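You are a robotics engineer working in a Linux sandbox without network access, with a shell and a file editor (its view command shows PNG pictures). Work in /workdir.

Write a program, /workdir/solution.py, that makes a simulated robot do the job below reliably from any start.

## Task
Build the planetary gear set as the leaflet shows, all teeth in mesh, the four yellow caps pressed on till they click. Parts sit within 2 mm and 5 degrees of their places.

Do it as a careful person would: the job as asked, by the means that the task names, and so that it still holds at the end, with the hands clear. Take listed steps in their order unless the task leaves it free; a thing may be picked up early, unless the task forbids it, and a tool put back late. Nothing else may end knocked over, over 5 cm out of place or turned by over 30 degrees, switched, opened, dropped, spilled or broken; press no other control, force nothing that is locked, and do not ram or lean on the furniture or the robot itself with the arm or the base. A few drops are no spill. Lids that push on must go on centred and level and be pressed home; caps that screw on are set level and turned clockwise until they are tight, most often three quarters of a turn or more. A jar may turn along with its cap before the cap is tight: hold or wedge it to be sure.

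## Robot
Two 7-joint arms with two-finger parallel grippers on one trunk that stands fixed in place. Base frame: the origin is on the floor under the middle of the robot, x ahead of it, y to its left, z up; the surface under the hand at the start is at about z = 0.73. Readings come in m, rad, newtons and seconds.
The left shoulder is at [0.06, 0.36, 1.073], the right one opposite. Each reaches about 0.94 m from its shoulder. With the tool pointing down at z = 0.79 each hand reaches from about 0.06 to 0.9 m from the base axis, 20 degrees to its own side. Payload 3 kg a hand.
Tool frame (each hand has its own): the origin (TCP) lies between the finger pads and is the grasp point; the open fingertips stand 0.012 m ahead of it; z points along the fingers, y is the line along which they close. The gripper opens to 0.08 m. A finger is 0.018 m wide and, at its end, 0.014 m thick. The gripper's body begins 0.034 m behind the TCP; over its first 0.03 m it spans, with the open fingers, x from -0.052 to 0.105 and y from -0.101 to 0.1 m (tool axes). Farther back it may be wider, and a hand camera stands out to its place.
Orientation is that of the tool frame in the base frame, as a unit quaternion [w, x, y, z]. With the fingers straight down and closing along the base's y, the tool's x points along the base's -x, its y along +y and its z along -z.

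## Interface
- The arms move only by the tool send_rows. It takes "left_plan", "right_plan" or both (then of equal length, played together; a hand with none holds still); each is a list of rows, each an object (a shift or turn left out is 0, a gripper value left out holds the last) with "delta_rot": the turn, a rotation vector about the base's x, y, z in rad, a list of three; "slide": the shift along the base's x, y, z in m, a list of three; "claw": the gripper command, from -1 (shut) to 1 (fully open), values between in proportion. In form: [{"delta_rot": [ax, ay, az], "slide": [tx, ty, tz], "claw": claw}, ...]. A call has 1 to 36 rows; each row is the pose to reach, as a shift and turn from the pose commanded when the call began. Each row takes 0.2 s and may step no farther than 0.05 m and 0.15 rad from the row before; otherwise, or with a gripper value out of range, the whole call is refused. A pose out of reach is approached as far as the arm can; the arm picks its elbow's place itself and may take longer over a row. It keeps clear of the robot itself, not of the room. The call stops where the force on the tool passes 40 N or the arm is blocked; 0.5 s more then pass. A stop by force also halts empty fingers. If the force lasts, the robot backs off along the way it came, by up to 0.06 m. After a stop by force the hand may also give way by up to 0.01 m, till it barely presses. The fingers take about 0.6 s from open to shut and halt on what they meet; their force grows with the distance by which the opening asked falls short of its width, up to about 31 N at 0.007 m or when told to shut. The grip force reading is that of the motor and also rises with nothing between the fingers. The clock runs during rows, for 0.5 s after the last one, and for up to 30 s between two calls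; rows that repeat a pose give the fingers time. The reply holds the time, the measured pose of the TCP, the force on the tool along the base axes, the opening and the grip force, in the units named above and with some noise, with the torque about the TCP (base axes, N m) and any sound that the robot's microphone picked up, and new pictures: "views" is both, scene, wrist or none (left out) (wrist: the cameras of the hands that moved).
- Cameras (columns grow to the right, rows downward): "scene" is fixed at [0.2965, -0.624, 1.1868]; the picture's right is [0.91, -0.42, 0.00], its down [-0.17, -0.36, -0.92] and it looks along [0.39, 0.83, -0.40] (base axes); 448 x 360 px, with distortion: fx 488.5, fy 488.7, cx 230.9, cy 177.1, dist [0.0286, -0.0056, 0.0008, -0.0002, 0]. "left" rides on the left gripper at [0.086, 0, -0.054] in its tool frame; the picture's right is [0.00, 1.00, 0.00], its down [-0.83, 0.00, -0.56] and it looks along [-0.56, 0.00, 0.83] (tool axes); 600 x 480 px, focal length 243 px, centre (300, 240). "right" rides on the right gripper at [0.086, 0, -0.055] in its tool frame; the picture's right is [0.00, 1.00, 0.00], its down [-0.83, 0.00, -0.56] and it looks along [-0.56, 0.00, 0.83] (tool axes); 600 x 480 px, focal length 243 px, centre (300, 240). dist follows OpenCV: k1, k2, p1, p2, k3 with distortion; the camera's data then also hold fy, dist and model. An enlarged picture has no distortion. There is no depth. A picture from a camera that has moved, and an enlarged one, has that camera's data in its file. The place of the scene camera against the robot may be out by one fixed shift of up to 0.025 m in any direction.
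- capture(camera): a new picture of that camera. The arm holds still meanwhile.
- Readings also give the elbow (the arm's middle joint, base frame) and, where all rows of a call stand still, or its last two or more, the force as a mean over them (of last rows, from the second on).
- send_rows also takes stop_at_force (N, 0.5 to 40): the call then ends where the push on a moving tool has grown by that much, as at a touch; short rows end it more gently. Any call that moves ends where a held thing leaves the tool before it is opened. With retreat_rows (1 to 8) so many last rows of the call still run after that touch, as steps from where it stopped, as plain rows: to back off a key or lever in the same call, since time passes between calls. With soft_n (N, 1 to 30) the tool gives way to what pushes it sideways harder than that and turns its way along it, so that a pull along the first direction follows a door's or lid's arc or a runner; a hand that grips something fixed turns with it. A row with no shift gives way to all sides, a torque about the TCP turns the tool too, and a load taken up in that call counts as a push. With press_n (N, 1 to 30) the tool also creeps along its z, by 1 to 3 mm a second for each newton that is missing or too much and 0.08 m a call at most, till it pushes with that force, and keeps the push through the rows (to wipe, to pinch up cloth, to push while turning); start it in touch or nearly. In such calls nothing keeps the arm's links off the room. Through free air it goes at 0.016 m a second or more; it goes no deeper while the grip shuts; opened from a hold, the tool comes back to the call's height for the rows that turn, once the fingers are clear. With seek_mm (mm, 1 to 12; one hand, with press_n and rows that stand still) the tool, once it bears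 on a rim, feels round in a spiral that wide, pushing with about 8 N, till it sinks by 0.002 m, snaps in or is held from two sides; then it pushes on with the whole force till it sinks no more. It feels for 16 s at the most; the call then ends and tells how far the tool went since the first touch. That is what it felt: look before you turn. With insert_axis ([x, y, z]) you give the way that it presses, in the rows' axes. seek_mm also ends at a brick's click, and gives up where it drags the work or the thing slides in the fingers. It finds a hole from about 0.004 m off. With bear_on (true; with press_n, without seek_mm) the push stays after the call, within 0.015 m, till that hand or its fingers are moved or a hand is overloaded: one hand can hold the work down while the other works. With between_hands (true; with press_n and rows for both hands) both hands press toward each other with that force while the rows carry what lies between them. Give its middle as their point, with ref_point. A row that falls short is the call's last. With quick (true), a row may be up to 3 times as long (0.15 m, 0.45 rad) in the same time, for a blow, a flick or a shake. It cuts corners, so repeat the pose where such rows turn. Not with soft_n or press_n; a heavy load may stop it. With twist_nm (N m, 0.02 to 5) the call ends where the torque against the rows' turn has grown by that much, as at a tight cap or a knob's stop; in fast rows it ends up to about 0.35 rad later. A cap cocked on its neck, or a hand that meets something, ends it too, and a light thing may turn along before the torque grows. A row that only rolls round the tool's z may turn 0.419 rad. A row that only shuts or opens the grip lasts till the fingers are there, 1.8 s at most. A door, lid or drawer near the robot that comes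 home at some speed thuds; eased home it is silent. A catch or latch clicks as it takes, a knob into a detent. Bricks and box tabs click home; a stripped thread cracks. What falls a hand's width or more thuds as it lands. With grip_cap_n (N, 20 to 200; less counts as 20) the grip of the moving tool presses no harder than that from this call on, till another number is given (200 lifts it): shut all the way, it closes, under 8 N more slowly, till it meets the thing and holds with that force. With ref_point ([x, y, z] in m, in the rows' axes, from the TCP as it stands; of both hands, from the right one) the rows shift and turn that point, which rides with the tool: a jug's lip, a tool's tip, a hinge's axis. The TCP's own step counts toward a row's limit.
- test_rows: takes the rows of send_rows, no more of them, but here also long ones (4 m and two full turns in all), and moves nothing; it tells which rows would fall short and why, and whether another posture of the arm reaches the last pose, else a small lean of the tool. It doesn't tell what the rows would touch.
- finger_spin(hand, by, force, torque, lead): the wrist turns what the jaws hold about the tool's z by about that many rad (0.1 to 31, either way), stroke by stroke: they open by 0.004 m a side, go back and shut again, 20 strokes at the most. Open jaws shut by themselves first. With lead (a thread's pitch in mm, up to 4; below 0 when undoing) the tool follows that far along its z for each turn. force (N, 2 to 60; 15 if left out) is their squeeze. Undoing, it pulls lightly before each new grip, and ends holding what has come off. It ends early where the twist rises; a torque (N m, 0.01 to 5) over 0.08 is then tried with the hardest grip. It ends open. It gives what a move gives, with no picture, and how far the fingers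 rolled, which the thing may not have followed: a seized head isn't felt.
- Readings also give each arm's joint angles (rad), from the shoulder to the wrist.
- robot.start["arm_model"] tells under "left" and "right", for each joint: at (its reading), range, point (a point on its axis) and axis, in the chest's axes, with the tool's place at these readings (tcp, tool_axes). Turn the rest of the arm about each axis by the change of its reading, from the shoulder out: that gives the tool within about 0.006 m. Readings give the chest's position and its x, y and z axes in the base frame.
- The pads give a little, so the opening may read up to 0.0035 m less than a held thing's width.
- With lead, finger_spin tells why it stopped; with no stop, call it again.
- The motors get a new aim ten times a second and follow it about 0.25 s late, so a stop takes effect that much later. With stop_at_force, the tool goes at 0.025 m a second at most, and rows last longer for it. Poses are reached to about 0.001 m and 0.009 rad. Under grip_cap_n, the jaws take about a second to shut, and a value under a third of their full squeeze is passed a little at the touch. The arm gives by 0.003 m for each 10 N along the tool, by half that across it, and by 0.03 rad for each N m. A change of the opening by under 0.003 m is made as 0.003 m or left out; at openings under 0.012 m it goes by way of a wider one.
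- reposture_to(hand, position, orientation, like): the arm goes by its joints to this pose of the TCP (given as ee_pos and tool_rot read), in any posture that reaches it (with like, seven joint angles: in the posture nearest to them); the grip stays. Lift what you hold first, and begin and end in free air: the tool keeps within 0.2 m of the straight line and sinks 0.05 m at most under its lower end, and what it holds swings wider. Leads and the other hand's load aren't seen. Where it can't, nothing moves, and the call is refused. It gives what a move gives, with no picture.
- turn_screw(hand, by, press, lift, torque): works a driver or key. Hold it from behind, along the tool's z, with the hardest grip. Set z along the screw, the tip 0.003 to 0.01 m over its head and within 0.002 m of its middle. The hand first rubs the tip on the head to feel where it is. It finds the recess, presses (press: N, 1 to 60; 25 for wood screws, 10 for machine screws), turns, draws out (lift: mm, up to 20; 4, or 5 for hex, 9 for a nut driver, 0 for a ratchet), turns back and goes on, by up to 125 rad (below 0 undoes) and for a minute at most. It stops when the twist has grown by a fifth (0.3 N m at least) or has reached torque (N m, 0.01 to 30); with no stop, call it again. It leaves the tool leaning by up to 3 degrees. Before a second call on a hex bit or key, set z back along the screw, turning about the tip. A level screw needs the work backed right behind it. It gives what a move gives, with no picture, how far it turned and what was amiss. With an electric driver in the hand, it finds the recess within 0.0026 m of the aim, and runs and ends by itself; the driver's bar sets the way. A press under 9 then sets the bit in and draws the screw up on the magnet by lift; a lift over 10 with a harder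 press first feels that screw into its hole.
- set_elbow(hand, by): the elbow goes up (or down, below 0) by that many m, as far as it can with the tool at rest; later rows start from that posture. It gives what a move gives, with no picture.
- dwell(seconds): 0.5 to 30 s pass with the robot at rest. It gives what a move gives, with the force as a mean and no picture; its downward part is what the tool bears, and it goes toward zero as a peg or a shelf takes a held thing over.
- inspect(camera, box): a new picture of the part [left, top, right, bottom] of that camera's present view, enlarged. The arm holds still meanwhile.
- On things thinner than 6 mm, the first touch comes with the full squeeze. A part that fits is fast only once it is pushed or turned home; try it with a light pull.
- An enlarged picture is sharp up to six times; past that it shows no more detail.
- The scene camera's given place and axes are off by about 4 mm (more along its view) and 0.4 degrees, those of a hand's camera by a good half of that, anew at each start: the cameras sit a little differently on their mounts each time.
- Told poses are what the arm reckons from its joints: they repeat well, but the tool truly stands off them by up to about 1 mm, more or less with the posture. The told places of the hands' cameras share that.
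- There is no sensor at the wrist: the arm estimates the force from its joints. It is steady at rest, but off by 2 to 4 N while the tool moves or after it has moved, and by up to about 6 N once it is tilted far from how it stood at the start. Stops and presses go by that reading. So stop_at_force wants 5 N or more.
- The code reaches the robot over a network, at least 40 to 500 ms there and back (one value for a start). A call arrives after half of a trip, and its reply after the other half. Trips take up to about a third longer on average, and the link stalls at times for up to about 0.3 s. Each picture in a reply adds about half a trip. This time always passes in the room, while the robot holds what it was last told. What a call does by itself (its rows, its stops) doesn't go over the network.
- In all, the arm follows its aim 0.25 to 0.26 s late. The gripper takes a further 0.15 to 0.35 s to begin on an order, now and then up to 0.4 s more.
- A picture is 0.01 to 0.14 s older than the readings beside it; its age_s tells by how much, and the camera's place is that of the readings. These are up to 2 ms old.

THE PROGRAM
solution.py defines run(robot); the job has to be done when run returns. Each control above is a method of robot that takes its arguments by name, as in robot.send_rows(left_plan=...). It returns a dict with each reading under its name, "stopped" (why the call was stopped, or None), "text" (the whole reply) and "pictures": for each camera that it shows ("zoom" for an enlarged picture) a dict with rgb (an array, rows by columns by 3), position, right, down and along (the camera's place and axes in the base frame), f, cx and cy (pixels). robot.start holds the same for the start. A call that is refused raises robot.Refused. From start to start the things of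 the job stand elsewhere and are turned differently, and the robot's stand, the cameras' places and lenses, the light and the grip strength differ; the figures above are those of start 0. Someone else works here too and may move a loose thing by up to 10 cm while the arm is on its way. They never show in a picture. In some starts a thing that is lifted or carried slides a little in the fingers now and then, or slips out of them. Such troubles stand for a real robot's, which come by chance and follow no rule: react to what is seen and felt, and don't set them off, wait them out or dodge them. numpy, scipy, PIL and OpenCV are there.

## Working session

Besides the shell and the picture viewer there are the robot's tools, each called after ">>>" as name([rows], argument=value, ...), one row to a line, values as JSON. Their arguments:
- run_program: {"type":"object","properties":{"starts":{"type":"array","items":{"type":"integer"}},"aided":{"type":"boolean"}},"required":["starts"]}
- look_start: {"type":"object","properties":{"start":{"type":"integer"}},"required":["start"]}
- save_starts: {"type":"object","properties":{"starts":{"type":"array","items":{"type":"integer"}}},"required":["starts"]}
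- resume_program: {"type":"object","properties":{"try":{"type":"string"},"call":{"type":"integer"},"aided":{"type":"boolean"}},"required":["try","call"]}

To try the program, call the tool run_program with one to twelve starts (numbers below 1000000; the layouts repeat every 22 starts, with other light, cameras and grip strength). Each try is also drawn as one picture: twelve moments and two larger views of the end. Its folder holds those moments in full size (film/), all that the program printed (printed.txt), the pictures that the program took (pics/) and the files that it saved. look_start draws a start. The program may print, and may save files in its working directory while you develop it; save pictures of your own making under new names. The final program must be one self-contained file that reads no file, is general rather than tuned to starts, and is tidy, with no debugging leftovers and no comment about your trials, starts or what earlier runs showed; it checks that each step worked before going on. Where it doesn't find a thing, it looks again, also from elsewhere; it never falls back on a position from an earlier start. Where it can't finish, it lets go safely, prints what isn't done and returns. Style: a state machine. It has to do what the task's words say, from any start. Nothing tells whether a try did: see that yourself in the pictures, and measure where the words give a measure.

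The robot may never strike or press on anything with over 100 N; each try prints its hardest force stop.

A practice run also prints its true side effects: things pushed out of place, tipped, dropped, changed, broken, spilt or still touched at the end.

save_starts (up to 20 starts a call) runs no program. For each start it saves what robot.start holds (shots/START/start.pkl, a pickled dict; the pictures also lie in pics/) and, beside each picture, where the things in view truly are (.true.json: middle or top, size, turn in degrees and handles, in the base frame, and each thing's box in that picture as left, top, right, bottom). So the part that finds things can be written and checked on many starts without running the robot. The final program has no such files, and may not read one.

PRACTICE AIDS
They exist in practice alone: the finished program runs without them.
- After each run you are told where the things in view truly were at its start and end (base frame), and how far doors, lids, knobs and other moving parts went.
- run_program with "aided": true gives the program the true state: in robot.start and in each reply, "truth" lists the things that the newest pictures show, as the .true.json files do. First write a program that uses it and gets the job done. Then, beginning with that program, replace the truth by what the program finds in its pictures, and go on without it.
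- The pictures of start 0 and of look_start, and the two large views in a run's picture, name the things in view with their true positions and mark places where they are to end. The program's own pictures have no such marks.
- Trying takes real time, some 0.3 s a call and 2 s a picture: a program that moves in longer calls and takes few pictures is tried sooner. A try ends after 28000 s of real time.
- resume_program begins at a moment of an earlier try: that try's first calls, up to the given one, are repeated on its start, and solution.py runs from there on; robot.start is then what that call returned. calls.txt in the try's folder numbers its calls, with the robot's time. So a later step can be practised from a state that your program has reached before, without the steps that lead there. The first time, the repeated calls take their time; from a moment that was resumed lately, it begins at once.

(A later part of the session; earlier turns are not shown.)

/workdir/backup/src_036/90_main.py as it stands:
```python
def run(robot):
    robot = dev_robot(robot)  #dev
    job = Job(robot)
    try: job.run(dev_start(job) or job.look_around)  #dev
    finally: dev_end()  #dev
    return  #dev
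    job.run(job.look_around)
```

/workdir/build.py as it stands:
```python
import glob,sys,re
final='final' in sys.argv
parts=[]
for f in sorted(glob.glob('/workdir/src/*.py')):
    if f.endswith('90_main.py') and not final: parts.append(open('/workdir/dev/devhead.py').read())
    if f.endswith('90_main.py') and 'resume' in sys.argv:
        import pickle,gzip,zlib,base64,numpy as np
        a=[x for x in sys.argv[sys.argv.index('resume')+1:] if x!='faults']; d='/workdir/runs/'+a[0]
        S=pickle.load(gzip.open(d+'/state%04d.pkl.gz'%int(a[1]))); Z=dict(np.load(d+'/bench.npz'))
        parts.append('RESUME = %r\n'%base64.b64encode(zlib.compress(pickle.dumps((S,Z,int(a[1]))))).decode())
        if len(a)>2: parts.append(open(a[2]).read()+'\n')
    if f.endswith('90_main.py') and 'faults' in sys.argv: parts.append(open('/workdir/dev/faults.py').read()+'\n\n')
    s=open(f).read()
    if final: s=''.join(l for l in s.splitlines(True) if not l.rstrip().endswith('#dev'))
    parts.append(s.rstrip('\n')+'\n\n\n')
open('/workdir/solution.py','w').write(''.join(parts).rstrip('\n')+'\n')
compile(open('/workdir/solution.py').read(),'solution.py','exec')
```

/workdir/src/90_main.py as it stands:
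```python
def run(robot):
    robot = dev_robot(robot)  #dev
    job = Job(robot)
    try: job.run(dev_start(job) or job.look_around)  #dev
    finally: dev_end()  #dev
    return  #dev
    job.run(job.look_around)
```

>>> resume_program(try="036_start92", call=430)

```text
start 92: the program ran to its end; ended at 723 s after 10 calls; force stops 0; side effects: none; picture: runs/038_start92/film.png
truly, at the start (base frame, m): planet carrier middle [0.725, 0.079, 0.77], turned -11.0 degrees; thrust ring middle [0.64, 0.24, 0.749], turned -90.0 degrees; sun gear middle [0.84, 0.262, 0.751], turned 104.0 degrees; ring gear middle [0.605, 0.411, 0.754], turned -34.0 degrees; carrier plate middle [0.74, 0.473, 0.746], turned -7.0 degrees; pilot bearing middle [0.834, 0.341, 0.743], turned 176.0 degrees; flanged bush middle [0.575, -0.262, 0.739], turned 78.0 degrees; planet gear middle [0.636, -0.313, 0.743], turned 99.0 degrees; flanged bush middle [0.605, -0.025, 0.743], turned -11.0 degrees; planet gear middle [0.618, -0.14, 0.746], turned -122.0 degrees; flanged bush middle [0.604, -0.09, 0.748], turned -148.0 degrees; planet gear middle [0.843, -0.206, 0.745], turned -34.0 degrees; flanged bush middle [0.694, -0.063, 0.748], turned -18.0 degrees; planet gear middle [0.644, -0.239, 0.746], turned 70.0 degrees; retaining cap middle [0.872, -0.156, 0.738], turned -150.0 degrees; retaining cap middle [0.833, -0.3, 0.745], turned -163.0 degrees
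truly, at the end (base frame, m): planet carrier middle [0.725, 0.079, 0.77], turned -11.0 degrees; sun gear middle [0.725, 0.079, 0.781], turned -13.0 degrees; ring gear middle [0.725, 0.08, 0.777], turned -92.0 degrees; carrier plate middle [0.725, 0.079, 0.788], turned -101.0 degrees; pilot bearing middle [0.834, 0.341, 0.743], turned 176.0 degrees; planet gear middle [0.719, 0.05, 0.773], turned 93.0 degrees; planet gear middle [0.731, 0.108, 0.773], turned -163.0 degrees; planet gear middle [0.755, 0.074, 0.773], turned 55.0 degrees; retaining cap middle [0.872, -0.156, 0.738], turned -150.0 degrees; retaining cap middle [0.833, -0.3, 0.745], turned -163.0 degrees; retaining cap middle [0.754, 0.074, 0.792], turned 70.0 degrees; retaining cap middle [0.76, -0.16, 0.745], turned -129.0 degrees; yellow test lead middle [0.703, -0.38, 0.733]; ring gear parts board middle [0.71, 0.34, 0.74], turned -90.0 degrees; blue test lead middle [0.703, -0.44, 0.733]
```

```bash
cd /workdir; cut -c1-220 runs/038_start92/log.txt; python3 build.py; python3 build.py final; python3 dev/lint.py; python3 build.py
```

```text
stock [('pilot', [833, 342, 743], 33), ('cap', [795, -248, 745], 0), ('cap', [834, -299, 746], 0), ('cap', [761, -159, 746], 0), ('cap', [873, -157, 737], 90)] missing []
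== experiment None None call 430 t 0 rt 1
== press cap 2 call 430 t 0 rt 1
 #431 l t699 p [ 379.5  359.7 1029.5] e [ 0.  -0.1  0. ] 0.0 F [0.3, -0.8, 0.3] gap 0.0/21N el -69/291 j -0.3,-0.7,0.3   
 #432 r t700 p [750.8  63.8 845.5] e [ 0.   0.1 -0.1] 0.0 F [-1.1, 0.0, 0.6] gap 0.0/22N el 18/-216 j 0.4,1.1,0.2   
 #433 r t705 p [ 379.5 -359.1 1029.3] e [-0.5  0.9 -0.7] 0.2 F [0.8, -0.1, -1.5] gap 0.0/23N el 3/-363 j 0.0,-0.7,-0.0   
 #435 l t710 p [753.7  74.1 822.4] e [0.1 0.4 0.1] 0.6 F [-1.1, -0.9, 1.2] gap 0.0/22N el 52/292 j 0.1,1.0,0.4   
 #436 l t711 p [754.2  74.2 814.3] e [0.6 0.5 0. ] 0.4 F [0.0, -1.4, 0.6] gap 0.0/21N el 53/292 j 0.1,1.0,0.4 stop_at_force  
 #437 l t716 p [754.8  73.1 810.8] e [ 0.6 -1.1 -3.5] 0.7 F [-8.2, 2.4, 23.9] gap 0.0/21N el 53/292 j 0.1,1.0,0.4 press_n  ['heard: snap']
 #438 l t718 p [753.9  74.1 846.9] e [ -0.9   1.  -13.9] 0.3 F [-0.9, -1.2, -0.1] gap 0.0/21N el 52/295 j 0.1,1.0,0.4   
== check cap 2 call 438 t 717.9 rt 34
   v0 carrier q 0.57 n 688 at [724.3  79.5 769.9] tilt 0.0 carrier moved [0.09 0.03 0.11] 0.05
   v0 cap q 0.74 n 51 at [753.1  73.9 792.8] tilt 0.4 seat off [-0.59  0.18  0.9 ] height 0.13
PRINT The cap is in place.
 #440 l t723 p [ 380.2  360.1 1029. ] e [ 0.2  0.1 -1. ] 0.0 F [0.0, -0.7, 0.4] gap 0.0/22N el -64/296 j -0.3,-0.7,0.3   
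dev 677 COLOURS = {   # log(red / green) and log(blue / green), less those of the table 
unused arg opening passing
```

```bash
cd /workdir; rm -rf backup/src_039; cp -r src backup/src_039; python3 build.py; df -h /workdir | tail -1
```

```text
/dev/vda        252G   10G   72G  13% /
```

>>> run_program(starts=[92,102,103,104,105,106,107,108,109,110,111,112])

```text
start 92: the program ran to its end; ended at 906 s after 568 calls; force stops 0; side effects: none; picture: runs/039_start92/film.png
truly, at the start (base frame, m): planet carrier middle [0.725, 0.079, 0.77], turned -11.0 degrees; thrust ring middle [0.64, 0.24, 0.749], turned -90.0 degrees; sun gear middle [0.84, 0.262, 0.751], turned 104.0 degrees; ring gear middle [0.605, 0.411, 0.754], turned -34.0 degrees; carrier plate middle [0.74, 0.473, 0.746], turned -7.0 degrees; pilot bearing middle [0.834, 0.341, 0.743], turned 176.0 degrees; flanged bush middle [0.575, -0.262, 0.739], turned 78.0 degrees; planet gear middle [0.636, -0.313, 0.743], turned 99.0 degrees; flanged bush middle [0.605, -0.025, 0.743], turned -11.0 degrees; planet gear middle [0.618, -0.14, 0.746], turned -122.0 degrees; flanged bush middle [0.604, -0.09, 0.748], turned -148.0 degrees; planet gear middle [0.843, -0.206, 0.745], turned -34.0 degrees; flanged bush middle [0.694, -0.063, 0.748], turned -18.0 degrees; planet gear middle [0.644, -0.239, 0.746], turned 70.0 degrees; retaining cap middle [0.872, -0.156, 0.738], turned -150.0 degrees; retaining cap middle [0.833, -0.3, 0.745], turned -163.0 degrees
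truly, at the end (base frame, m): planet carrier middle [0.725, 0.079, 0.77], turned -11.0 degrees; thrust ring middle [0.725, 0.079, 0.764], turned -147.0 degrees; sun gear middle [0.725, 0.079, 0.781], turned -10.0 degrees; ring gear middle [0.726, 0.08, 0.777], turned -93.0 degrees; carrier plate middle [0.725, 0.079, 0.788], turned -101.0 degrees; pilot bearing middle [0.725, 0.079, 0.802], turned 179.0 degrees; flanged bush middle [0.72, 0.05, 0.771], turned 131.0 degrees; planet gear middle [0.72, 0.05, 0.773], turned 92.0 degrees; flanged bush middle [0.696, 0.085, 0.771], turned 57.0 degrees; planet gear middle [0.731, 0.108, 0.773], turned -167.0 degrees; flanged bush middle [0.731, 0.108, 0.771], turned 162.0 degrees; planet gear middle [0.696, 0.085, 0.773], turned 154.0 degrees; flanged bush middle [0.754, 0.074, 0.771], turned -10.0 degrees; planet gear middle [0.754, 0.074, 0.773], turned 53.0 degrees; retaining cap middle [0.696, 0.085, 0.792], turned 4.0 degrees; retaining cap middle [0.731, 0.109, 0.792], turned -86.0 degrees
The gear set is built.

start 102: the program ran to its end; ended at 659 s after 463 calls; force stops 0; side effects: none; picture: runs/039_start102/film.png
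truly, at the start (base frame, m): planet carrier middle [0.589, 0.033, 0.77], turned 88.0 degrees; thrust ring middle [0.59, 0.19, 0.749], turned -90.0 degrees; sun gear middle [0.581, 0.441, 0.75], turned 149.0 degrees; ring gear middle [0.703, 0.279, 0.754], turned -87.0 degrees; carrier plate middle [0.756, 0.156, 0.746], turned 114.0 degrees; pilot bearing middle [0.537, 0.206, 0.743], turned -138.0 degrees; flanged bush middle [0.595, -0.199, 0.748], turned -59.0 degrees; planet gear middle [0.533, -0.29, 0.743], turned -139.0 degrees; flanged bush middle [0.63, -0.365, 0.739], turned 7.0 degrees; planet gear middle [0.538, -0.087, 0.743], turned -69.0 degrees; flanged bush middle [0.659, -0.193, 0.748], turned -117.0 degrees; planet gear middle [0.785, -0.296, 0.744], turned 171.0 degrees; flanged bush middle [0.725, -0.268, 0.748], turned -172.0 degrees; planet gear middle [0.66, -0.319, 0.746], turned -90.0 degrees; retaining cap middle [0.753, -0.369, 0.736], turned -35.0 degrees; retaining cap middle [0.621, -0.282, 0.745], turned 94.0 degrees
truly, at the end (base frame, m): planet carrier middle [0.589, 0.033, 0.77], turned 88.0 degrees; thrust ring middle [0.589, 0.033, 0.764], turned -127.0 degrees; sun gear middle [0.589, 0.033, 0.781], turned 17.0 degrees; ring gear middle [0.588, 0.032, 0.777], turned -123.0 degrees; carrier plate middle [0.589, 0.033, 0.788], turned 88.0 degrees; pilot bearing middle [0.589, 0.033, 0.802], turned 178.0 degrees; flanged bush middle [0.588, 0.003, 0.771], turned -6.0 degrees; planet gear middle [0.588, 0.003, 0.773], turned -52.0 degrees; planet gear middle [0.59, 0.063, 0.773], turned 57.0 degrees; flanged bush middle [0.59, 0.063, 0.771], turned -54.0 degrees; planet gear middle [0.559, 0.034, 0.773], turned 172.0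 degrees; flanged bush middle [0.619, 0.032, 0.771], turned -156.0 degrees; planet gear middle [0.619, 0.032, 0.773], turned -90.0 degrees; retaining cap middle [0.559, 0.034, 0.792], turned 52.0 degrees; retaining cap middle [0.619, 0.032, 0.792], turned 85.0 degrees; retaining cap middle [0.588, 0.003, 0.792], turned -50.0 degrees
The gear set is built.

start 103: the program ran to its end; ended at 699 s after 493 calls; force stops 0; side effects: none; picture: runs/039_start103/film.png
truly, at the start (base frame, m): planet carrier middle [0.653, 0.057, 0.77], turned 86.0 degrees; thrust ring middle [0.59, 0.24, 0.749], turned -90.0 degrees; sun gear middle [0.528, 0.346, 0.751], turned 63.0 degrees; ring gear middle [0.726, 0.406, 0.754], turned 150.0 degrees; carrier plate middle [0.69, 0.247, 0.746], turned -80.0 degrees; pilot bearing middle [0.557, 0.418, 0.744], turned 30.0 degrees; flanged bush middle [0.571, -0.082, 0.748], turned 126.0 degrees; planet gear middle [0.532, -0.194, 0.743], turned -129.0 degrees; flanged bush middle [0.546, -0.131, 0.748], turned -128.0 degrees; planet gear middle [0.774, -0.057, 0.746], turned 80.0 degrees; flanged bush middle [0.615, -0.183, 0.748], turned -178.0 degrees; planet gear middle [0.726, -0.197, 0.746], turned 167.0 degrees; flanged bush middle [0.691, -0.318, 0.739], turned -30.0 degrees; planet gear middle [0.713, -0.124, 0.746], turned 135.0 degrees; retaining cap middle [0.667, -0.161, 0.745], turned 119.0 degrees; retaining cap middle [0.558, -0.317, 0.736], turned 12.0 degrees
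truly, at the end (base frame, m): planet carrier middle [0.653, 0.057, 0.77], turned 86.0 degrees; thrust ring middle [0.653, 0.057, 0.764], turned -118.0 degrees; sun gear middle [0.653, 0.057, 0.781], turned 15.0 degrees; ring gear middle [0.653, 0.057, 0.777], turned 103.0 degrees; carrier plate middle [0.653, 0.057, 0.788], turned -94.0 degrees; pilot bearing middle [0.653, 0.057, 0.802], turned -21.0 degrees; flanged bush middle [0.655, 0.087, 0.771], turned 159.0 degrees; planet gear middle [0.623, 0.059, 0.773], turned -142.0 degrees; flanged bush middle [0.651, 0.027, 0.771], turned -75.0 degrees; planet gear middle [0.651, 0.027, 0.773], turned 127.0 degrees; flanged bush middle [0.683, 0.055, 0.771], turned -179.0 degrees; planet gear middle [0.683, 0.055, 0.773], turned 164.0 degrees; flanged bush middle [0.623, 0.059, 0.771], turned -80.0 degrees; planet gear middle [0.656, 0.087, 0.773], turned -156.0 degrees; retaining cap middle [0.655, 0.087, 0.792], turned -175.0 degrees; retaining cap middle [0.623, 0.059, 0.792], turned 95.0 degrees
The gear set is built.

start 104: the program ran to its end; ended at 758 s after 478 calls; force stops 0; side effects: none; picture: runs/039_start104/film.png
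truly, at the start (base frame, m): planet carrier middle [0.609, 0.011, 0.77], turned 88.0 degrees; thrust ring middle [0.59, 0.195, 0.749], turned -92.0 degrees; sun gear middle [0.551, 0.417, 0.754], turned -112.0 degrees; ring gear middle [0.716, 0.391, 0.754], turned 21.0 degrees; carrier plate middle [0.729, 0.187, 0.746], turned 50.0 degrees; pilot bearing middle [0.536, 0.334, 0.741], turned 120.0 degrees; flanged bush middle [0.544, -0.118, 0.748], turned -169.0 degrees; planet gear middle [0.622, -0.223, 0.746], turned -56.0 degrees; flanged bush middle [0.679, -0.276, 0.748], turned -23.0 degrees; planet gear middle [0.682, -0.198, 0.746], turned -157.0 degrees; flanged bush middle [0.53, -0.229, 0.739], turned -81.0 degrees; planet gear middle [0.784, -0.195, 0.745], turned -98.0 degrees; flanged bush middle [0.707, -0.351, 0.748], turned -17.0 degrees; planet gear middle [0.768, -0.353, 0.746], turned 67.0 degrees; retaining cap middle [0.548, -0.159, 0.745], turned -71.0 degrees; retaining cap middle [0.546, -0.368, 0.736], turned -144.0 degrees
truly, at the end (base frame, m): planet carrier middle [0.609, 0.011, 0.77], turned 88.0 degrees; thrust ring middle [0.609, 0.011, 0.764], turned -131.0 degrees; sun gear middle [0.609, 0.011, 0.781], turned -157.0 degrees; ring gear middle [0.61, 0.012, 0.777], turned -27.0 degrees; carrier plate middle [0.609, 0.011, 0.788], turned -2.0 degrees; pilot bearing middle [0.609, 0.011, 0.802], turned 82.0 degrees; flanged bush middle [0.61, 0.041, 0.771], turned -122.0 degrees; planet gear middle [0.639, 0.01, 0.773], turned -40.0 degrees; flanged bush middle [0.639, 0.01, 0.771], turned -31.0 degrees; planet gear middle [0.61, 0.041, 0.773], turned -80.0 degrees; planet gear middle [0.58, 0.012, 0.773], turned 34.0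 degrees; planet gear middle [0.609, -0.019, 0.773], turned 152.0 degrees; retaining cap middle [0.608, -0.019, 0.792], turned -7.0 degrees; retaining cap middle [0.579, 0.012, 0.792], turned -57.0 degrees; retaining cap middle [0.61, 0.041, 0.792], turned -98.0 degrees; retaining cap middle [0.639, 0.01, 0.792], turned 46.0 degrees
The gear set is built.

start 105: the program ran to its end; ended at 953 s after 583 calls; force stops 0; side effects: none; picture: runs/039_start105/film.png
truly, at the start (base frame, m): planet carrier middle [0.67, 0.085, 0.77], turned -90.0 degrees; thrust ring middle [0.64, 0.24, 0.749], turned -90.0 degrees; sun gear middle [0.653, 0.376, 0.754], turned -175.0 degrees; ring gear middle [0.831, 0.444, 0.751], turned -84.0 degrees; carrier plate middle [0.791, 0.218, 0.746], turned 2.0 degrees; pilot bearing middle [0.802, 0.312, 0.744], turned 12.0 degrees; flanged bush middle [0.622, -0.328, 0.738], turned 4.0 degrees; planet gear middle [0.74, -0.029, 0.744], turned -116.0 degrees; flanged bush middle [0.779, -0.233, 0.748], turned -81.0 degrees; planet gear middle [0.741, -0.148, 0.746], turned 100.0 degrees; flanged bush middle [0.697, -0.193, 0.748], turned -96.0 degrees; planet gear middle [0.838, -0.194, 0.743], turned 67.0 degrees; flanged bush middle [0.595, -0.081, 0.748], turned 107.0 degrees; planet gear middle [0.601, -0.165, 0.746], turned 177.0 degrees; retaining cap middle [0.805, -0.277, 0.745], turned 30.0 degrees; retaining cap middle [0.801, -0.007, 0.736], turned -180.0 degrees
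truly, at the end (base frame, m): planet carrier middle [0.67, 0.085, 0.77], turned -90.0 degrees; thrust ring middle [0.67, 0.085, 0.764], turned -125.0 degrees; sun gear middle [0.67, 0.085, 0.781], turned 135.0 degrees; ring gear middle [0.67, 0.085, 0.777], turned -49.0 degrees; carrier plate middle [0.67, 0.085, 0.788], turned 0.0 degrees; pilot bearing middle [0.67, 0.085, 0.802], turned -23.0 degrees; flanged bush middle [0.64, 0.085, 0.771], turned -103.0 degrees; planet gear middle [0.67, 0.055, 0.773], turned -103.0 degrees; flanged bush middle [0.7, 0.085, 0.771], turned -79.0 degrees; planet gear middle [0.67, 0.115, 0.773], turned -180.0 degrees; flanged bush middle [0.67, 0.115, 0.771], turned -30.0 degrees; planet gear middle [0.64, 0.085, 0.773], turned 141.0 degrees; flanged bush middle [0.67, 0.055, 0.771], turned 150.0 degrees; planet gear middle [0.7, 0.085, 0.773], turned 168.0 degrees; retaining cap middle [0.7, 0.085, 0.792], turned 29.0 degrees; retaining cap middle [0.64, 0.085, 0.792], turned -10.0 degrees
The gear set is built.

start 106: the program ran to its end; ended at 756 s after 525 calls; force stops 0; side effects: none; picture: runs/039_start106/film.png
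truly, at the start (base frame, m): planet carrier middle [0.62, 0.185, 0.77], turned -90.0 degrees; thrust ring middle [0.59, 0.34, 0.749], turned -90.0 degrees; sun gear middle [0.528, 0.324, 0.751], turned 143.0 degrees; ring gear middle [0.788, 0.483, 0.753], turned -124.0 degrees; carrier plate middle [0.726, 0.33, 0.746], turned -33.0 degrees; pilot bearing middle [0.572, 0.547, 0.744], turned 85.0 degrees; flanged bush middle [0.629, -0.038, 0.748], turned 77.0 degrees; planet gear middle [0.548, -0.076, 0.746], turned 178.0 degrees; flanged bush middle [0.69, -0.229, 0.738], turned -177.0 degrees; planet gear middle [0.786, 0.047, 0.743], turned -138.0 degrees; flanged bush middle [0.791, -0.122, 0.743], turned -149.0 degrees; planet gear middle [0.687, -0.098, 0.746], turned -70.0 degrees; flanged bush middle [0.63, -0.127, 0.748], turned -179.0 degrees; planet gear middle [0.534, -0.138, 0.743], turned 15.0 degrees; retaining cap middle [0.673, 0.079, 0.736], turned -176.0 degrees; retaining cap middle [0.648, -0.17, 0.745], turned 57.0 degrees
truly, at the end (base frame, m): planet carrier middle [0.62, 0.185, 0.77], turned -90.0 degrees; thrust ring middle [0.62, 0.185, 0.764], turned -129.0 degrees; sun gear middle [0.62, 0.185, 0.781], turned 110.0 degrees; ring gear middle [0.62, 0.186, 0.777], turned -163.0 degrees; carrier plate middle [0.62, 0.185, 0.788], turned -90.0 degrees; pilot bearing middle [0.62, 0.185, 0.802], turned 22.0 degrees; flanged bush middle [0.65, 0.185, 0.771], turned 95.0 degrees; planet gear middle [0.62, 0.215, 0.773], turned 132.0 degrees; flanged bush middle [0.59, 0.185, 0.771], turned 72.0 degrees; planet gear middle [0.62, 0.155, 0.773], turned 79.0 degrees; flanged bush middle [0.62, 0.155, 0.771], turned 171.0 degrees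; planet gear middle [0.65, 0.185, 0.773], turned -34.0 degrees; flanged bush middle [0.62, 0.215, 0.771], turned 148.0 degrees; planet gear middle [0.59, 0.185, 0.773], turned 13.0 degrees; retaining cap middle [0.62, 0.155, 0.792], turned -179.0 degrees; retaining cap middle [0.62, 0.215, 0.792], turned 2.0 degrees
The gear set is built.

start 107: the program ran to its end; ended at 834 s after 579 calls; force stops 0; side effects: none; picture: runs/039_start107/film.png
truly, at the start (base frame, m): planet carrier middle [0.67, 0.212, 0.77], turned -175.0 degrees; thrust ring middle [0.59, 0.34, 0.749], turned -90.0 degrees; sun gear middle [0.79, 0.518, 0.751], turned -41.0 degrees; ring gear middle [0.678, 0.526, 0.754], turned -95.0 degrees; carrier plate middle [0.719, 0.387, 0.746], turned -40.0 degrees; pilot bearing middle [0.55, 0.499, 0.744], turned -29.0 degrees; flanged bush middle [0.626, -0.221, 0.743], turned -60.0 degrees; planet gear middle [0.524, -0.1, 0.742], turned 111.0 degrees; flanged bush middle [0.619, 0.019, 0.748], turned 50.0 degrees; planet gear middle [0.755, -0.19, 0.746], turned -98.0 degrees; flanged bush middle [0.766, -0.09, 0.748], turned 127.0 degrees; planet gear middle [0.706, 0.014, 0.746], turned -111.0 degrees; flanged bush middle [0.631, -0.092, 0.748], turned 93.0 degrees; planet gear middle [0.586, -0.093, 0.746], turned -94.0 degrees; retaining cap middle [0.788, -0.024, 0.736], turned -113.0 degrees; retaining cap middle [0.544, -0.147, 0.745], turned 0.0 degrees
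truly, at the end (base frame, m): planet carrier middle [0.67, 0.212, 0.77], turned -175.0 degrees; thrust ring middle [0.67, 0.212, 0.764], turned -123.0 degrees; sun gear middle [0.67, 0.212, 0.781], turned -84.0 degrees; ring gear middle [0.67, 0.212, 0.777], turned -141.0 degrees; carrier plate middle [0.67, 0.212, 0.788], turned -85.0 degrees; pilot bearing middle [0.67, 0.212, 0.802], turned -82.0 degrees; planet gear middle [0.641, 0.209, 0.773], turned 124.0 degrees; flanged bush middle [0.667, 0.242, 0.771], turned 11.0 degrees; planet gear middle [0.667, 0.242, 0.773], turned -95.0 degrees; flanged bush middle [0.7, 0.215, 0.771], turned 160.0 degrees; planet gear middle [0.699, 0.215, 0.773], turned -86.0 degrees; flanged bush middle [0.673, 0.183, 0.771], turned 59.0 degrees; planet gear middle [0.673, 0.183, 0.773], turned -150.0 degrees; retaining cap middle [0.64, 0.209, 0.792], turned 81.0 degrees; retaining cap middle [0.667, 0.242, 0.792], turned -75.0 degrees; retaining cap middle [0.7, 0.215, 0.792], turned -149.0 degrees
The gear set is built.

start 108: the program ran to its end; ended at 997 s after 634 calls; force stops 1, the hardest at 40 N; side effects: none; picture: runs/039_start108/film.png
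truly, at the start (base frame, m): planet carrier middle [0.601, 0.136, 0.77], turned -172.0 degrees; thrust ring middle [0.59, 0.29, 0.749], turned -90.0 degrees; sun gear middle [0.523, 0.303, 0.75], turned 140.0 degrees; ring gear middle [0.788, 0.498, 0.751], turned 75.0 degrees; carrier plate middle [0.728, 0.343, 0.746], turned 85.0 degrees; pilot bearing middle [0.556, 0.412, 0.744], turned -62.0 degrees; flanged bush middle [0.765, -0.1, 0.748], turned 165.0 degrees; planet gear middle [0.703, -0.244, 0.746], turned 127.0 degrees; flanged bush middle [0.726, -0.097, 0.748], turned -124.0 degrees; planet gear middle [0.612, -0.015, 0.746], turned 145.0 degrees; flanged bush middle [0.775, -0.029, 0.748], turned 153.0 degrees; planet gear middle [0.53, -0.109, 0.742], turned -33.0 degrees; flanged bush middle [0.617, -0.175, 0.748], turned 100.0 degrees; planet gear middle [0.622, -0.265, 0.742], turned -90.0 degrees; retaining cap middle [0.63, -0.21, 0.745], turned -123.0 degrees; retaining cap middle [0.696, 0.03, 0.736], turned 45.0 degrees
truly, at the end (base frame, m): planet carrier middle [0.601, 0.136, 0.77], turned -172.0 degrees; thrust ring middle [0.601, 0.136, 0.764], turned -129.0 degrees; sun gear middle [0.601, 0.136, 0.781], turned 100.0 degrees; ring gear middle [0.601, 0.136, 0.777], turned 24.0 degrees; carrier plate middle [0.601, 0.136, 0.788], turned 8.0 degrees; pilot bearing middle [0.601, 0.136, 0.802], turned -100.0 degrees; flanged bush middle [0.597, 0.166, 0.771], turned -135.0 degrees; planet gear middle [0.631, 0.14, 0.773], turned 145.0 degrees; flanged bush middle [0.631, 0.14, 0.771], turned -124.0 degrees; planet gear middle [0.605, 0.106, 0.773], turned 84.0 degrees; flanged bush middle [0.571, 0.132, 0.771], turned 146.0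 degrees; planet gear middle [0.572, 0.132, 0.773], turned -33.0 degrees; flanged bush middle [0.605, 0.106, 0.771], turned 171.0 degrees; planet gear middle [0.597, 0.166, 0.773], turned -73.0 degrees; retaining cap middle [0.605, 0.106, 0.792], turned -40.0 degrees; retaining cap middle [0.597, 0.166, 0.792], turned 48.0 degrees
Trouble: stopped in row 8 (left hand): the held thing left the tool; the commanded pose is now the measured one
Trouble: stopped in row 1 (left hand): the force on the tool passed its limit at 40 N (the readings are from after the 
Stuck: no hand can take the thrust ring
Trouble: stopped in row 9 (right hand): the held thing left the tool; the commanded pose is now the measured one
The gear set is built.

start 109: the program ran to its end; ended at 800 s after 518 calls; force stops 0; side effects: none; picture: runs/039_start109/film.png
truly, at the start (base frame, m): planet carrier middle [0.577, 0.177, 0.77], turned -179.0 degrees; thrust ring middle [0.589, 0.312, 0.749], turned -94.0 degrees; sun gear middle [0.527, 0.319, 0.751], turned -168.0 degrees; ring gear middle [0.794, 0.496, 0.752], turned -71.0 degrees; carrier plate middle [0.701, 0.299, 0.746], turned 91.0 degrees; pilot bearing middle [0.592, 0.407, 0.744], turned 35.0 degrees; flanged bush middle [0.513, -0.186, 0.738], turned 80.0 degrees; planet gear middle [0.581, 0.072, 0.742], turned 178.0 degrees; flanged bush middle [0.747, -0.055, 0.748], turned 26.0 degrees; planet gear middle [0.584, -0.214, 0.744], turned -178.0 degrees; flanged bush middle [0.616, -0.129, 0.748], turned -7.0 degrees; planet gear middle [0.789, 0.098, 0.737], turned -101.0 degrees; flanged bush middle [0.692, -0.066, 0.748], turned -1.0 degrees; planet gear middle [0.523, -0.06, 0.743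], turned 35.0 degrees; retaining cap middle [0.79, -0.146, 0.736], turned -120.0 degrees; retaining cap middle [0.663, 0.046, 0.745], turned 66.0 degrees
truly, at the end (base frame, m): planet carrier middle [0.577, 0.177, 0.77], turned -179.0 degrees; thrust ring middle [0.577, 0.177, 0.764], turned -154.0 degrees; sun gear middle [0.577, 0.177, 0.781], turned 152.0 degrees; ring gear middle [0.577, 0.178, 0.777], turned -112.0 degrees; carrier plate middle [0.577, 0.177, 0.788], turned 91.0 degrees; pilot bearing middle [0.577, 0.177, 0.802], turned -11.0 degrees; flanged bush middle [0.547, 0.177, 0.771], turned 130.0 degrees; planet gear middle [0.577, 0.147, 0.773], turned 136.0 degrees; flanged bush middle [0.577, 0.207, 0.771], turned -3.0 degrees; planet gear middle [0.547, 0.177, 0.773], turned 98.0 degrees; flanged bush middle [0.577, 0.147, 0.771], turned -49.0 degrees; planet gear middle [0.607, 0.178, 0.773], turned -107.0 degrees; flanged bush middle [0.607, 0.178, 0.771], turned 19.0 degrees; planet gear middle [0.577, 0.207, 0.773], turned -43.0 degrees; retaining cap middle [0.576, 0.207, 0.792], turned 150.0 degrees; retaining cap middle [0.577, 0.147, 0.792], turned 9.0 degrees
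The gear set is built.

start 110: the program ran to its end; ended at 781 s after 521 calls; force stops 0; side effects: none; picture: runs/039_start110/film.png
truly, at the start (base frame, m): planet carrier middle [0.707, 0.18, 0.77], turned -84.0 degrees; thrust ring middle [0.636, 0.339, 0.749], turned -87.0 degrees; sun gear middle [0.605, 0.587, 0.75], turned 36.0 degrees; ring gear middle [0.786, 0.506, 0.754], turned 96.0 degrees; carrier plate middle [0.792, 0.345, 0.746], turned 98.0 degrees; pilot bearing middle [0.577, 0.516, 0.744], turned 129.0 degrees; flanged bush middle [0.821, 0.04, 0.748], turned 78.0 degrees; planet gear middle [0.627, 0.059, 0.746], turned -87.0 degrees; flanged bush middle [0.672, -0.07, 0.748], turned 6.0 degrees; planet gear middle [0.827, -0.017, 0.746], turned 111.0 degrees; flanged bush middle [0.576, -0.116, 0.739], turned -18.0 degrees; planet gear middle [0.811, -0.12, 0.746], turned -20.0 degrees; flanged bush middle [0.74, -0.219, 0.739], turned 175.0 degrees; planet gear middle [0.76, 0.07, 0.744], turned -171.0 degrees; retaining cap middle [0.752, -0.022, 0.745], turned 95.0 degrees; retaining cap middle [0.763, -0.149, 0.745], turned -30.0 degrees
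truly, at the end (base frame, m): planet carrier middle [0.707, 0.18, 0.77], turned -84.0 degrees; thrust ring middle [0.707, 0.18, 0.764], turned -119.0 degrees; sun gear middle [0.707, 0.18, 0.781], turned -79.0 degrees; ring gear middle [0.707, 0.181, 0.777], turned 46.0 degrees; carrier plate middle [0.707, 0.18, 0.788], turned 96.0 degrees; pilot bearing middle [0.707, 0.18, 0.802], turned 33.0 degrees; flanged bush middle [0.737, 0.184, 0.771], turned 99.0 degrees; planet gear middle [0.703, 0.21, 0.773], turned -128.0 degrees; flanged bush middle [0.71, 0.15, 0.771], turned -22.0 degrees; planet gear middle [0.71, 0.151, 0.773], turned 157.0 degrees; planet gear middle [0.737, 0.184, 0.773], turned 41.0 degrees; planet gear middle [0.677, 0.177, 0.773], turned 115.0 degrees; retaining cap middle [0.677, 0.177, 0.792], turned 125.0 degrees; retaining cap middle [0.737, 0.183, 0.792], turned 38.0 degrees; retaining cap middle [0.704, 0.21, 0.792], turned 129.0 degrees; retaining cap middle [0.71, 0.15, 0.792], turned 149.0 degrees
The gear set is built.

start 111: the program ran to its end; ended at 941 s after 659 calls; force stops 0; side effects: none; picture: runs/039_start111/film.png
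truly, at the start (base frame, m): planet carrier middle [0.67, 0.085, 0.77], turned -90.0 degrees; thrust ring middle [0.641, 0.242, 0.749], turned -89.0 degrees; sun gear middle [0.715, 0.192, 0.75], turned 103.0 degrees; ring gear middle [0.81, 0.422, 0.754], turned 1.0 degrees; carrier plate middle [0.804, 0.292, 0.746], turned -100.0 degrees; pilot bearing middle [0.583, 0.393, 0.742], turned -57.0 degrees; flanged bush middle [0.822, -0.269, 0.748], turned 14.0 degrees; planet gear middle [0.579, -0.098, 0.742], turned 127.0 degrees; flanged bush middle [0.792, -0.057, 0.748], turned 2.0 degrees; planet gear middle [0.576, -0.251, 0.742], turned -105.0 degrees; flanged bush middle [0.758, -0.226, 0.748], turned -166.0 degrees; planet gear middle [0.591, -0.028, 0.743], turned 83.0 degrees; flanged bush middle [0.827, -0.155, 0.748], turned 27.0 degrees; planet gear middle [0.723, -0.299, 0.746], turned -104.0 degrees; retaining cap middle [0.605, -0.338, 0.736], turned -59.0 degrees; retaining cap middle [0.757, -0.077, 0.745], turned -36.0 degrees
truly, at the end (base frame, m): planet carrier middle [0.67, 0.085, 0.77], turned -90.0 degrees; thrust ring middle [0.67, 0.085, 0.764], turned -120.0 degrees; sun gear middle [0.67, 0.085, 0.781], turned 139.0 degrees; ring gear middle [0.669, 0.085, 0.777], turned -76.0 degrees; carrier plate middle [0.67, 0.086, 0.788], turned -180.0 degrees; pilot bearing middle [0.67, 0.085, 0.802], turned -94.0 degrees; flanged bush middle [0.64, 0.085, 0.771], turned 25.0 degrees; planet gear middle [0.64, 0.085, 0.773], turned 139.0 degrees; flanged bush middle [0.67, 0.115, 0.771], turned 50.0 degrees; planet gear middle [0.67, 0.115, 0.773], turned -30.0 degrees; flanged bush middle [0.7, 0.085, 0.771], turned -166.0 degrees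; planet gear middle [0.67, 0.055, 0.773], turned 69.0 degrees; flanged bush middle [0.67, 0.055, 0.771], turned 86.0 degrees; planet gear middle [0.7, 0.085, 0.773], turned -72.0 degrees; retaining cap middle [0.67, 0.055, 0.792], turned -23.0 degrees; retaining cap middle [0.7, 0.085, 0.792], turned 124.0 degrees
Trouble: stopped in row 5 (right hand): the held thing left the tool; the commanded pose is now the measured one
Trouble: the fingers did not close on the ring gear as planned
Trouble: stopped in row 14 (right hand): the held thing left the tool; the commanded pose is now the measured one
The gear set is built.

start 112: the program ran to its end; ended at 712 s after 507 calls; force stops 0; side effects: none; picture: runs/039_start112/film.png
truly, at the start (base frame, m): planet carrier middle [0.67, 0.035, 0.77], turned -90.0 degrees; thrust ring middle [0.636, 0.2, 0.749], turned -92.0 degrees; sun gear middle [0.834, 0.158, 0.751], turned -71.0 degrees; ring gear middle [0.75, 0.363, 0.754], turned -92.0 degrees; carrier plate middle [0.71, 0.221, 0.746], turned -171.0 degrees; pilot bearing middle [0.605, 0.295, 0.744], turned 174.0 degrees; flanged bush middle [0.68, -0.248, 0.748], turned -102.0 degrees; planet gear middle [0.577, -0.135, 0.742], turned -108.0 degrees; flanged bush middle [0.587, -0.27, 0.748], turned -170.0 degrees; planet gear middle [0.818, -0.242, 0.746], turned 105.0 degrees; flanged bush middle [0.714, -0.144, 0.748], turned 102.0 degrees; planet gear middle [0.742, -0.366, 0.741], turned 35.0 degrees; flanged bush middle [0.679, -0.308, 0.748], turned -115.0 degrees; planet gear middle [0.577, -0.193, 0.743], turned 129.0 degrees; retaining cap middle [0.821, -0.198, 0.745], turned -2.0 degrees; retaining cap middle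 [0.677, -0.106, 0.745], turned -34.0 degrees
truly, at the end (base frame, m): planet carrier middle [0.67, 0.035, 0.77], turned -90.0 degrees; thrust ring middle [0.67, 0.035, 0.764], turned -121.0 degrees; sun gear middle [0.67, 0.035, 0.781], turned -159.0 degrees; ring gear middle [0.67, 0.035, 0.777], turned -139.0 degrees; carrier plate middle [0.67, 0.035, 0.788], turned -180.0 degrees; pilot bearing middle [0.67, 0.035, 0.802], turned 137.0 degrees; flanged bush middle [0.64, 0.035, 0.771], turned -99.0 degrees; planet gear middle [0.67, 0.065, 0.773], turned -26.0 degrees; flanged bush middle [0.7, 0.035, 0.771], turned -166.0 degrees; planet gear middle [0.7, 0.035, 0.773], turned 91.0 degrees; flanged bush middle [0.67, 0.005, 0.771], turned 158.0 degrees; planet gear middle [0.67, 0.005, 0.773], turned 53.0 degrees; flanged bush middle [0.67, 0.065, 0.771], turned -43.0 degrees; planet gear middle [0.64, 0.035, 0.773], turned 142.0 degrees; retaining cap middle [0.64, 0.035, 0.792], turned -14.0 degrees; retaining cap middle [0.67, 0.005, 0.792], turned 14.0 degrees
The gear set is built.
```

```bash
cd /workdir; n=$(grep -n "== choose" runs/039_start108/log.txt | head -1 | cut -d: -f1); sed -n "$n,$((n+75))p" runs/039_start108/log.txt | cut -c1-250
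```

```text
== choose None None call 127 t 187.6 rt 286
 #128 r t198 p [ 380.4 -343.6 1030. ] e [0.4 0.4 0. ] 0.4 F [1.2, 0.8, 0.7] gap 79.9/0N el 100/-466 j 0.5,-0.7,-0.4   
 #130 l t201 p [589.4 289.  789. ] e [-0.6 -0.3  0.2] 0.6 F [-0.7, -0.2, 0.6] gap 79.9/0N el -18/312 j 0.3,0.5,-0.1   
   plan left cost 0.8 direct True tilt 2 pitch 0 held [ 0.   0.  11.5] lean 1 roll 1 twist 0 gap 33.0
== take thrust ring None call 130 t 200.8 rt 305
 #131 l t202 p [589.8 288.9 788.5] e [ 0.4 -0.1 -0.5] 0.0 F [-1.1, -0.8, 1.0] gap 33.1/0N el -18/312 j 0.3,0.5,-0.1   
   v39 thrust ring q 0.79 n 187 at [590.6 290.4 748.7] tilt 0.1 pregrasp shift [ 0.08  0.51 -0.29]
 #133 l t204 p [589.5 289.3 779.2] e [-0.6 -0.7  0.7] 0.2 F [-0.3, -0.7, 0.9] gap 33.1/0N el -22/307 j 0.3,0.5,-0.1   
 #134 l t206 p [590.8 290.9 758.9] e [0.7 0.6 0.4] 0.4 F [0.1, -0.8, 0.3] gap 33.1/0N el -22/306 j 0.3,0.6,-0.1 stop_at_force  
 #135 l t207 p [590.7 290.9 758.9] e [-0.1  0.   0. ] 0.0 F [0.0, -0.9, 0.5] gap 24.8/30N el -22/306 j 0.3,0.6,-0.1   
 #136 l t209 p [590.4 290.6 778.6] e [-0.3 -0.3 -0.3] 0.0 F [0.4, -1.5, -2.3] gap 24.8/30N el -22/308 j 0.3,0.5,-0.1   
   v40 thrust ring q 0.69 n 165 at [590.3 290.7 768.8] tilt 0.1 held moved [0.05 0.29 0.11] 0.1
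== carry thrust ring None call 137 t 208.7 rt 319
 #139 l t212 p [602.1 136.  829. ] e [0.1 0.  2.2] 0.4 F [-1.1, 0.4, 1.0] gap 0.0/22N el -1/275 j 0.4,0.5,-0.0  STOP row 8 (left hand): the held thing left the tool; the commanded pose is now the measured o 
PRINT Trouble: stopped in row 8 (left hand): the held thing left the tool; the commanded pose is now the measured one
== recover thrust ring None call 139 t 211.9 rt 324
 #140 l t214 p [602.1 136.3 869.2] e [0.  0.3 0.2] 0.0 F [-1.2, 0.1, -1.2] gap 0.0/22N el -0/284 j 0.4,0.4,-0.0   
== check thrust ring None call 140 t 213.7 rt 326
   v41 carrier q 0.78 n 741 at [601.7 136.4 770.1] tilt 0.0 carrier moved [0.11 0.49 0.09] -0.01
   v41 thrust ring q 0.25 n 94 at [598.4 139.1 814.5] tilt 4.9 seat off [-3.46  2.74 50.43] height 44.50
 #143 l t218 p [599.6 135.1 823.2] e [-1.5 -1.4  3.4] 0.2 F [-5.2, -1.2, 9.7] gap 0.0/22N el -31/246 j 0.6,0.5,-0.2   
 #144 l t219 p [601.9 136.1 823. ] e [ 0.8 -0.4  3.2] 0.2 F [-1.3, -1.1, 2.0] gap 0.0/22N el -31/246 j 0.6,0.5,-0.2  STOP row 1 (left hand): the force on the tool passed its limit at 40 N (the readings are from  
PRINT Trouble: stopped in row 1 (left hand): the force on the tool passed its limit at 40 N (the readings are from after the stop); the commanded pose is now the measured one
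== recover thrust ring None call 144 t 219.4 rt 333
 #145 l t221 p [601.8 135.9 822.9] e [-0.1 -0.2 -0.1] 0.1 F [-1.3, -1.5, 0.4] gap 32.9/0N el -31/246 j 0.6,0.5,-0.2   
 #146 l t223 p [601.6 136.  863.1] e [-0.2  0.1  0.2] 0.0 F [-0.5, -0.2, -2.4] gap 32.9/0N el -28/257 j 0.6,0.4,-0.2   
== locate thrust ring None call 146 t 222.6 rt 336
 #148 l t225 p [654.4 143.3 877.9] e [ 0.  -0.1 -0.2] 0.1 F [-1.6, 0.5, -0.7] gap 32.9/0N el -18/267 j 0.5,0.5,-0.1   
   examine [601.74 135.99 732.  ] thrust ring [(0.79, 8, np.float64(0.1)), (0.8, 8, np.float64(0.0)), (0.8, 8, np.float64(-0.3))]
   v42 thrust ring q 0.80 n 99 at [601.6 135.4 765.5] tilt 7.5 examine hover -0.3 support 1.12
== choose thrust ring None call 149 t 224.7 rt 345
PRINT Stuck: no hand can take the thrust ring
== start_afresh thrust ring None call 149 t 224.7 rt 349
 #150 l t230 p [654.1 143.4 927.4] e [-0.2 -0.  -0.5] 0.1 F [-0.5, -0.9, -1.0] gap 32.9/0N el -16/276 j 0.5,0.4,-0.1   
 #151 l t234 p [ 380.4  360.4 1030.2] e [0.4 0.4 0.2] 0.3 F [-0.2, -1.1, -1.0] gap 32.9/0N el 64/423 j 0.3,-0.7,-0.3   
== look_around None None call 151 t 233.9 rt 356
 #152 l t236 p [ 380.1  359.6 1030.1] e [ 0.1 -0.4  0.1] 0.1 F [-0.4, -0.4, -0.7] gap 79.9/0N el 63/423 j 0.3,-0.7,-0.3   
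   elbow raised, now 78
 #154 r t238 p [ 380.4 -344.1 1030.3] e [ 0.4 -0.1  0.3] 0.2 F [1.7, 0.9, -0.6] gap 79.9/0N el 78/-445 j 0.4,-0.7,-0.3   
 #155 l t239 p [ 379.9  359.9 1030.2] e [-0.1 -0.1  0.2] 0.1 F [0.8, 0.8, 0.4] gap 79.9/0N el 52/412 j 0.3,-0.5,-0.3   
 #157 l t241 p [ 549.9  270.2 1030. ] e [-0.1  0.2  0. ] 0.5 F [-1.3, -0.1, 0.1] gap 79.9/0N el 13/369 j 0.4,-0.2,-0.2   
 #159 l t243 p [ 379.4  360.5 1029.4] e [-0.6  0.5 -0.6] 0.5 F [0.4, -0.8, 0.0] gap 79.9/0N el 62/422 j 0.3,-0.7,-0.3   
   elbow raised, now 42
 #161 r t246 p [ 380.2 -360.  1030.6] e [0.2 0.  0.6] 0.1 F [1.1, 1.3, 1.1] gap 79.9/0N el 40/-400 j 0.2,-0.5,-0.2   
 #163 r t248 p [ 550.3 -270.6 1030. ] e [ 0.3 -0.6  0. ] 0.1 F [0.7, 0.1, 2.0] gap 79.9/0N el 8/-364 j 0.3,-0.2,-0.1   
 #165 r t250 p [ 379.1 -344.  1029.4] e [-0.9  0.  -0.6] 0.4 F [0.7, -0.3, -1.0] gap 79.9/0N el 38/-405 j 0.2,-0.7,-0.2   
 #166 l t252 p [ 379.9  360.2 1031. ] e [-0.1  0.2  1. ] 0.3 F [-0.7, -0.1, -0.5] gap 79.9/0N el 62/422 j 0.3,-0.7,-0.3   
 #167 r t253 p [ 381.1 -340.9 1031.1] e [1.1 0.1 1.1] 0.4 F [-0.4, 0.1, -0.1] gap 79.9/0N el 36/-404 j 0.2,-0.7,-0.2   
 #169 r t258 p [654.9  75.8 893. ] e [-0.5 -0.2 -0. ] 0.3 F [2.1, 1.1, -0.3] gap 79.9/0N el -0/-207 j 0.6,0.8,0.0   
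   v47 carrier q 0.74 n 572 at [600.4 136.9 770.2] tilt 0.0 find carrier
 #172 r t261 p [642.7 106.2 880.6] e [2.2 0.1 0.5] 0.4 F [-0.3, 2.3, 0.0] gap 79.9/0N el -6/-174 j 0.7,0.8,-0.0   
 #175 r t264 p [623.  142.  866.3] e [ 0.6  0.  -0. ] 0.2 F [1.6, 1.2, -2.5] gap 79.9/0N el 13/-169 j 0.6,1.0,0.1   
 #178 r t268 p [607.4 149.1 868.7] e [ 0.7 -0.4  0.8] 0.2 F [1.5, -0.1, 0.3] gap 79.9/0N el 34/-185 j 0.6,0.9,0.3   
   calibrated right [600.3  136.46 730.  ] 8.386609962764359 [-0.54 -1.78 -0.17] [-0.02  0.5  -0.43] 0.7045783529500925
 #180 r t274 p [ 380.9 -341.3 1030.4] e [ 0.9 -0.3  0.4] 0.3 F [1.6, -1.1, -0.6] gap 79.9/0N el 1/-369 j 0.1,-0.7,-0.0   
 #182 l t278 p [629.9  94.2 881.9] e [ 0.7 -1.   0.2] 0.3 F [-0.4, 0.0, 0.5] gap 79.9/0N el -20/249 j 0.6,0.5,-0.2   
 #185 l t280 p [655.7 113.1 877.6] e [0.3 0.1 0.7] 0.3 F [-0.7, -0.3, -0.5] gap 79.9/0N el -33/238 j 0.6,0.6,-0.2   
 #188 l t284 p [643.6 160.9 882.4] e [-0.7  0.   0.7] 0.3 F [-0.6, -2.2, -0.1] gap 79.9/0N el -56/239 j 0.7,0.5,-0.4   
   calibrated left [601.88 135.95 730.  ] 8.12877018451546 [ 1.22  2.35 -0.1 ] [ 0.17 -0.03  0.  ] 0.7471889342812074
 #191 l t288 p [814.2 475.9 929.4] e [ 0.2 -0.2  0.3] 0.4 F [0.1, -0.8, 0.2] gap 79.9/0N el -45/360 j 0.1,0.9,-0.4   
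 #194 l t291 p [624.4 493.1 927.9] e [ 0.3 -0.3  0.6] 0.3 F [0.2, -1.6, 0.2] gap 79.9/0N el -54/353 j 0.3,0.4,-0.5   
 #197 l t294 p [624.7 301.  927.4] e [0.6 0.1 0.1] 0.3 F [0.1, 0.5, 0.3] gap 79.9/0N el -42/306 j 0.5,0.3,-0.5   
 #200 l t297 p [814.8 283.6 930. ] e [0.8 0.  0.9] 0.5 F [-1.5, -0.2, -0.2] gap 79.9/0N el -41/291 j 0.3,0.9,-0.4   
 #203 l t300 p [778.4  93.8 924.9] e [-0.5 -0.6 -0.1] 0.4 F [-0.3, -0.4, 0.4] gap 79.9/0N el -39/223 j 0.6,0.8,-0.3   
 #206 l t302 p [627.9  94.8 927.8] e [-0.1  0.4  0.5] 0.3 F [0.8, -0.1, -0.5] gap 79.9/0N el -32/243 j 0.7,0.5,-0.3   
 #209 l t305 p [628.8 -98.9 927.5] e [ 0.8 -0.8  0.2] 0.4 F [0.3, -0.6, -0.7] gap 79.9/0N el -21/169 j 0.8,0.8,-0.2   
 #211 l t310 p [ 379.9  361.  1030.4] e [-0.1  1.   0.4] 0.2 F [-0.8, -1.4, -0.1] gap 79.9/0N el 109/469 j 0.5,-0.8,-0.5   
 #213 r t315 p [ 778.7 -100.1  922.8] e [-0.7 -0.6 -0.4] 0.5 F [2.0, 0.0, -0.3] gap 79.9/0N el 15/-276 j 0.3,0.8,0.1   
 #216 r t319 p [ 813.6 -290.3  927.6] e [0.  1.7 0.3] 0.4 F [0.8, 1.3, 0.5] gap 79.9/0N el 12/-345 j 0.0,0.8,0.1   
 #219 r t322 p [ 627.9 -292.3  925.5] e [-0.  -0.3  0.1] 0.2 F [2.1, -0.3, -0.4] gap 79.9/0N el 11/-351 j -0.0,0.3,0.1   
 #221 r t327 p [ 380.2 -340.9 1030. ] e [0.2 0.1 0. ] 0.2 F [1.5, 0.3, -1.3] gap 79.9/0N el -18/-350 j -0.0,-0.7,0.1   
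   elbow raised, now 38
 #224 l t333 p [836.3 486.6 867.4] e [-0.4  0.3 -0.6] 0.4 F [0.7, -0.8, 0.0] gap 79.9/0N el -17/394 j -0.1,1.1,-0.2   
   examine [790.36 501.85 744.26] ring gear [(0.63, 7, np.float64(0.0)), (0.63, 7, np.float64(0.1)), (0.63, 7, np.float64(0.1))]
   v64 ring gear q 0.63 n 759 at [787.7 497.9 751.1] tilt 6.9 examine hover 0.1 support 1.13
 #227 l t337 p [782.3 349.3 858.7] e [0.5 0.7 0.9] 0.4 F [1.6, 1.5, -1.6] gap 79.9/0N el -36/319 j 0.2,0.8,-0.3   
```

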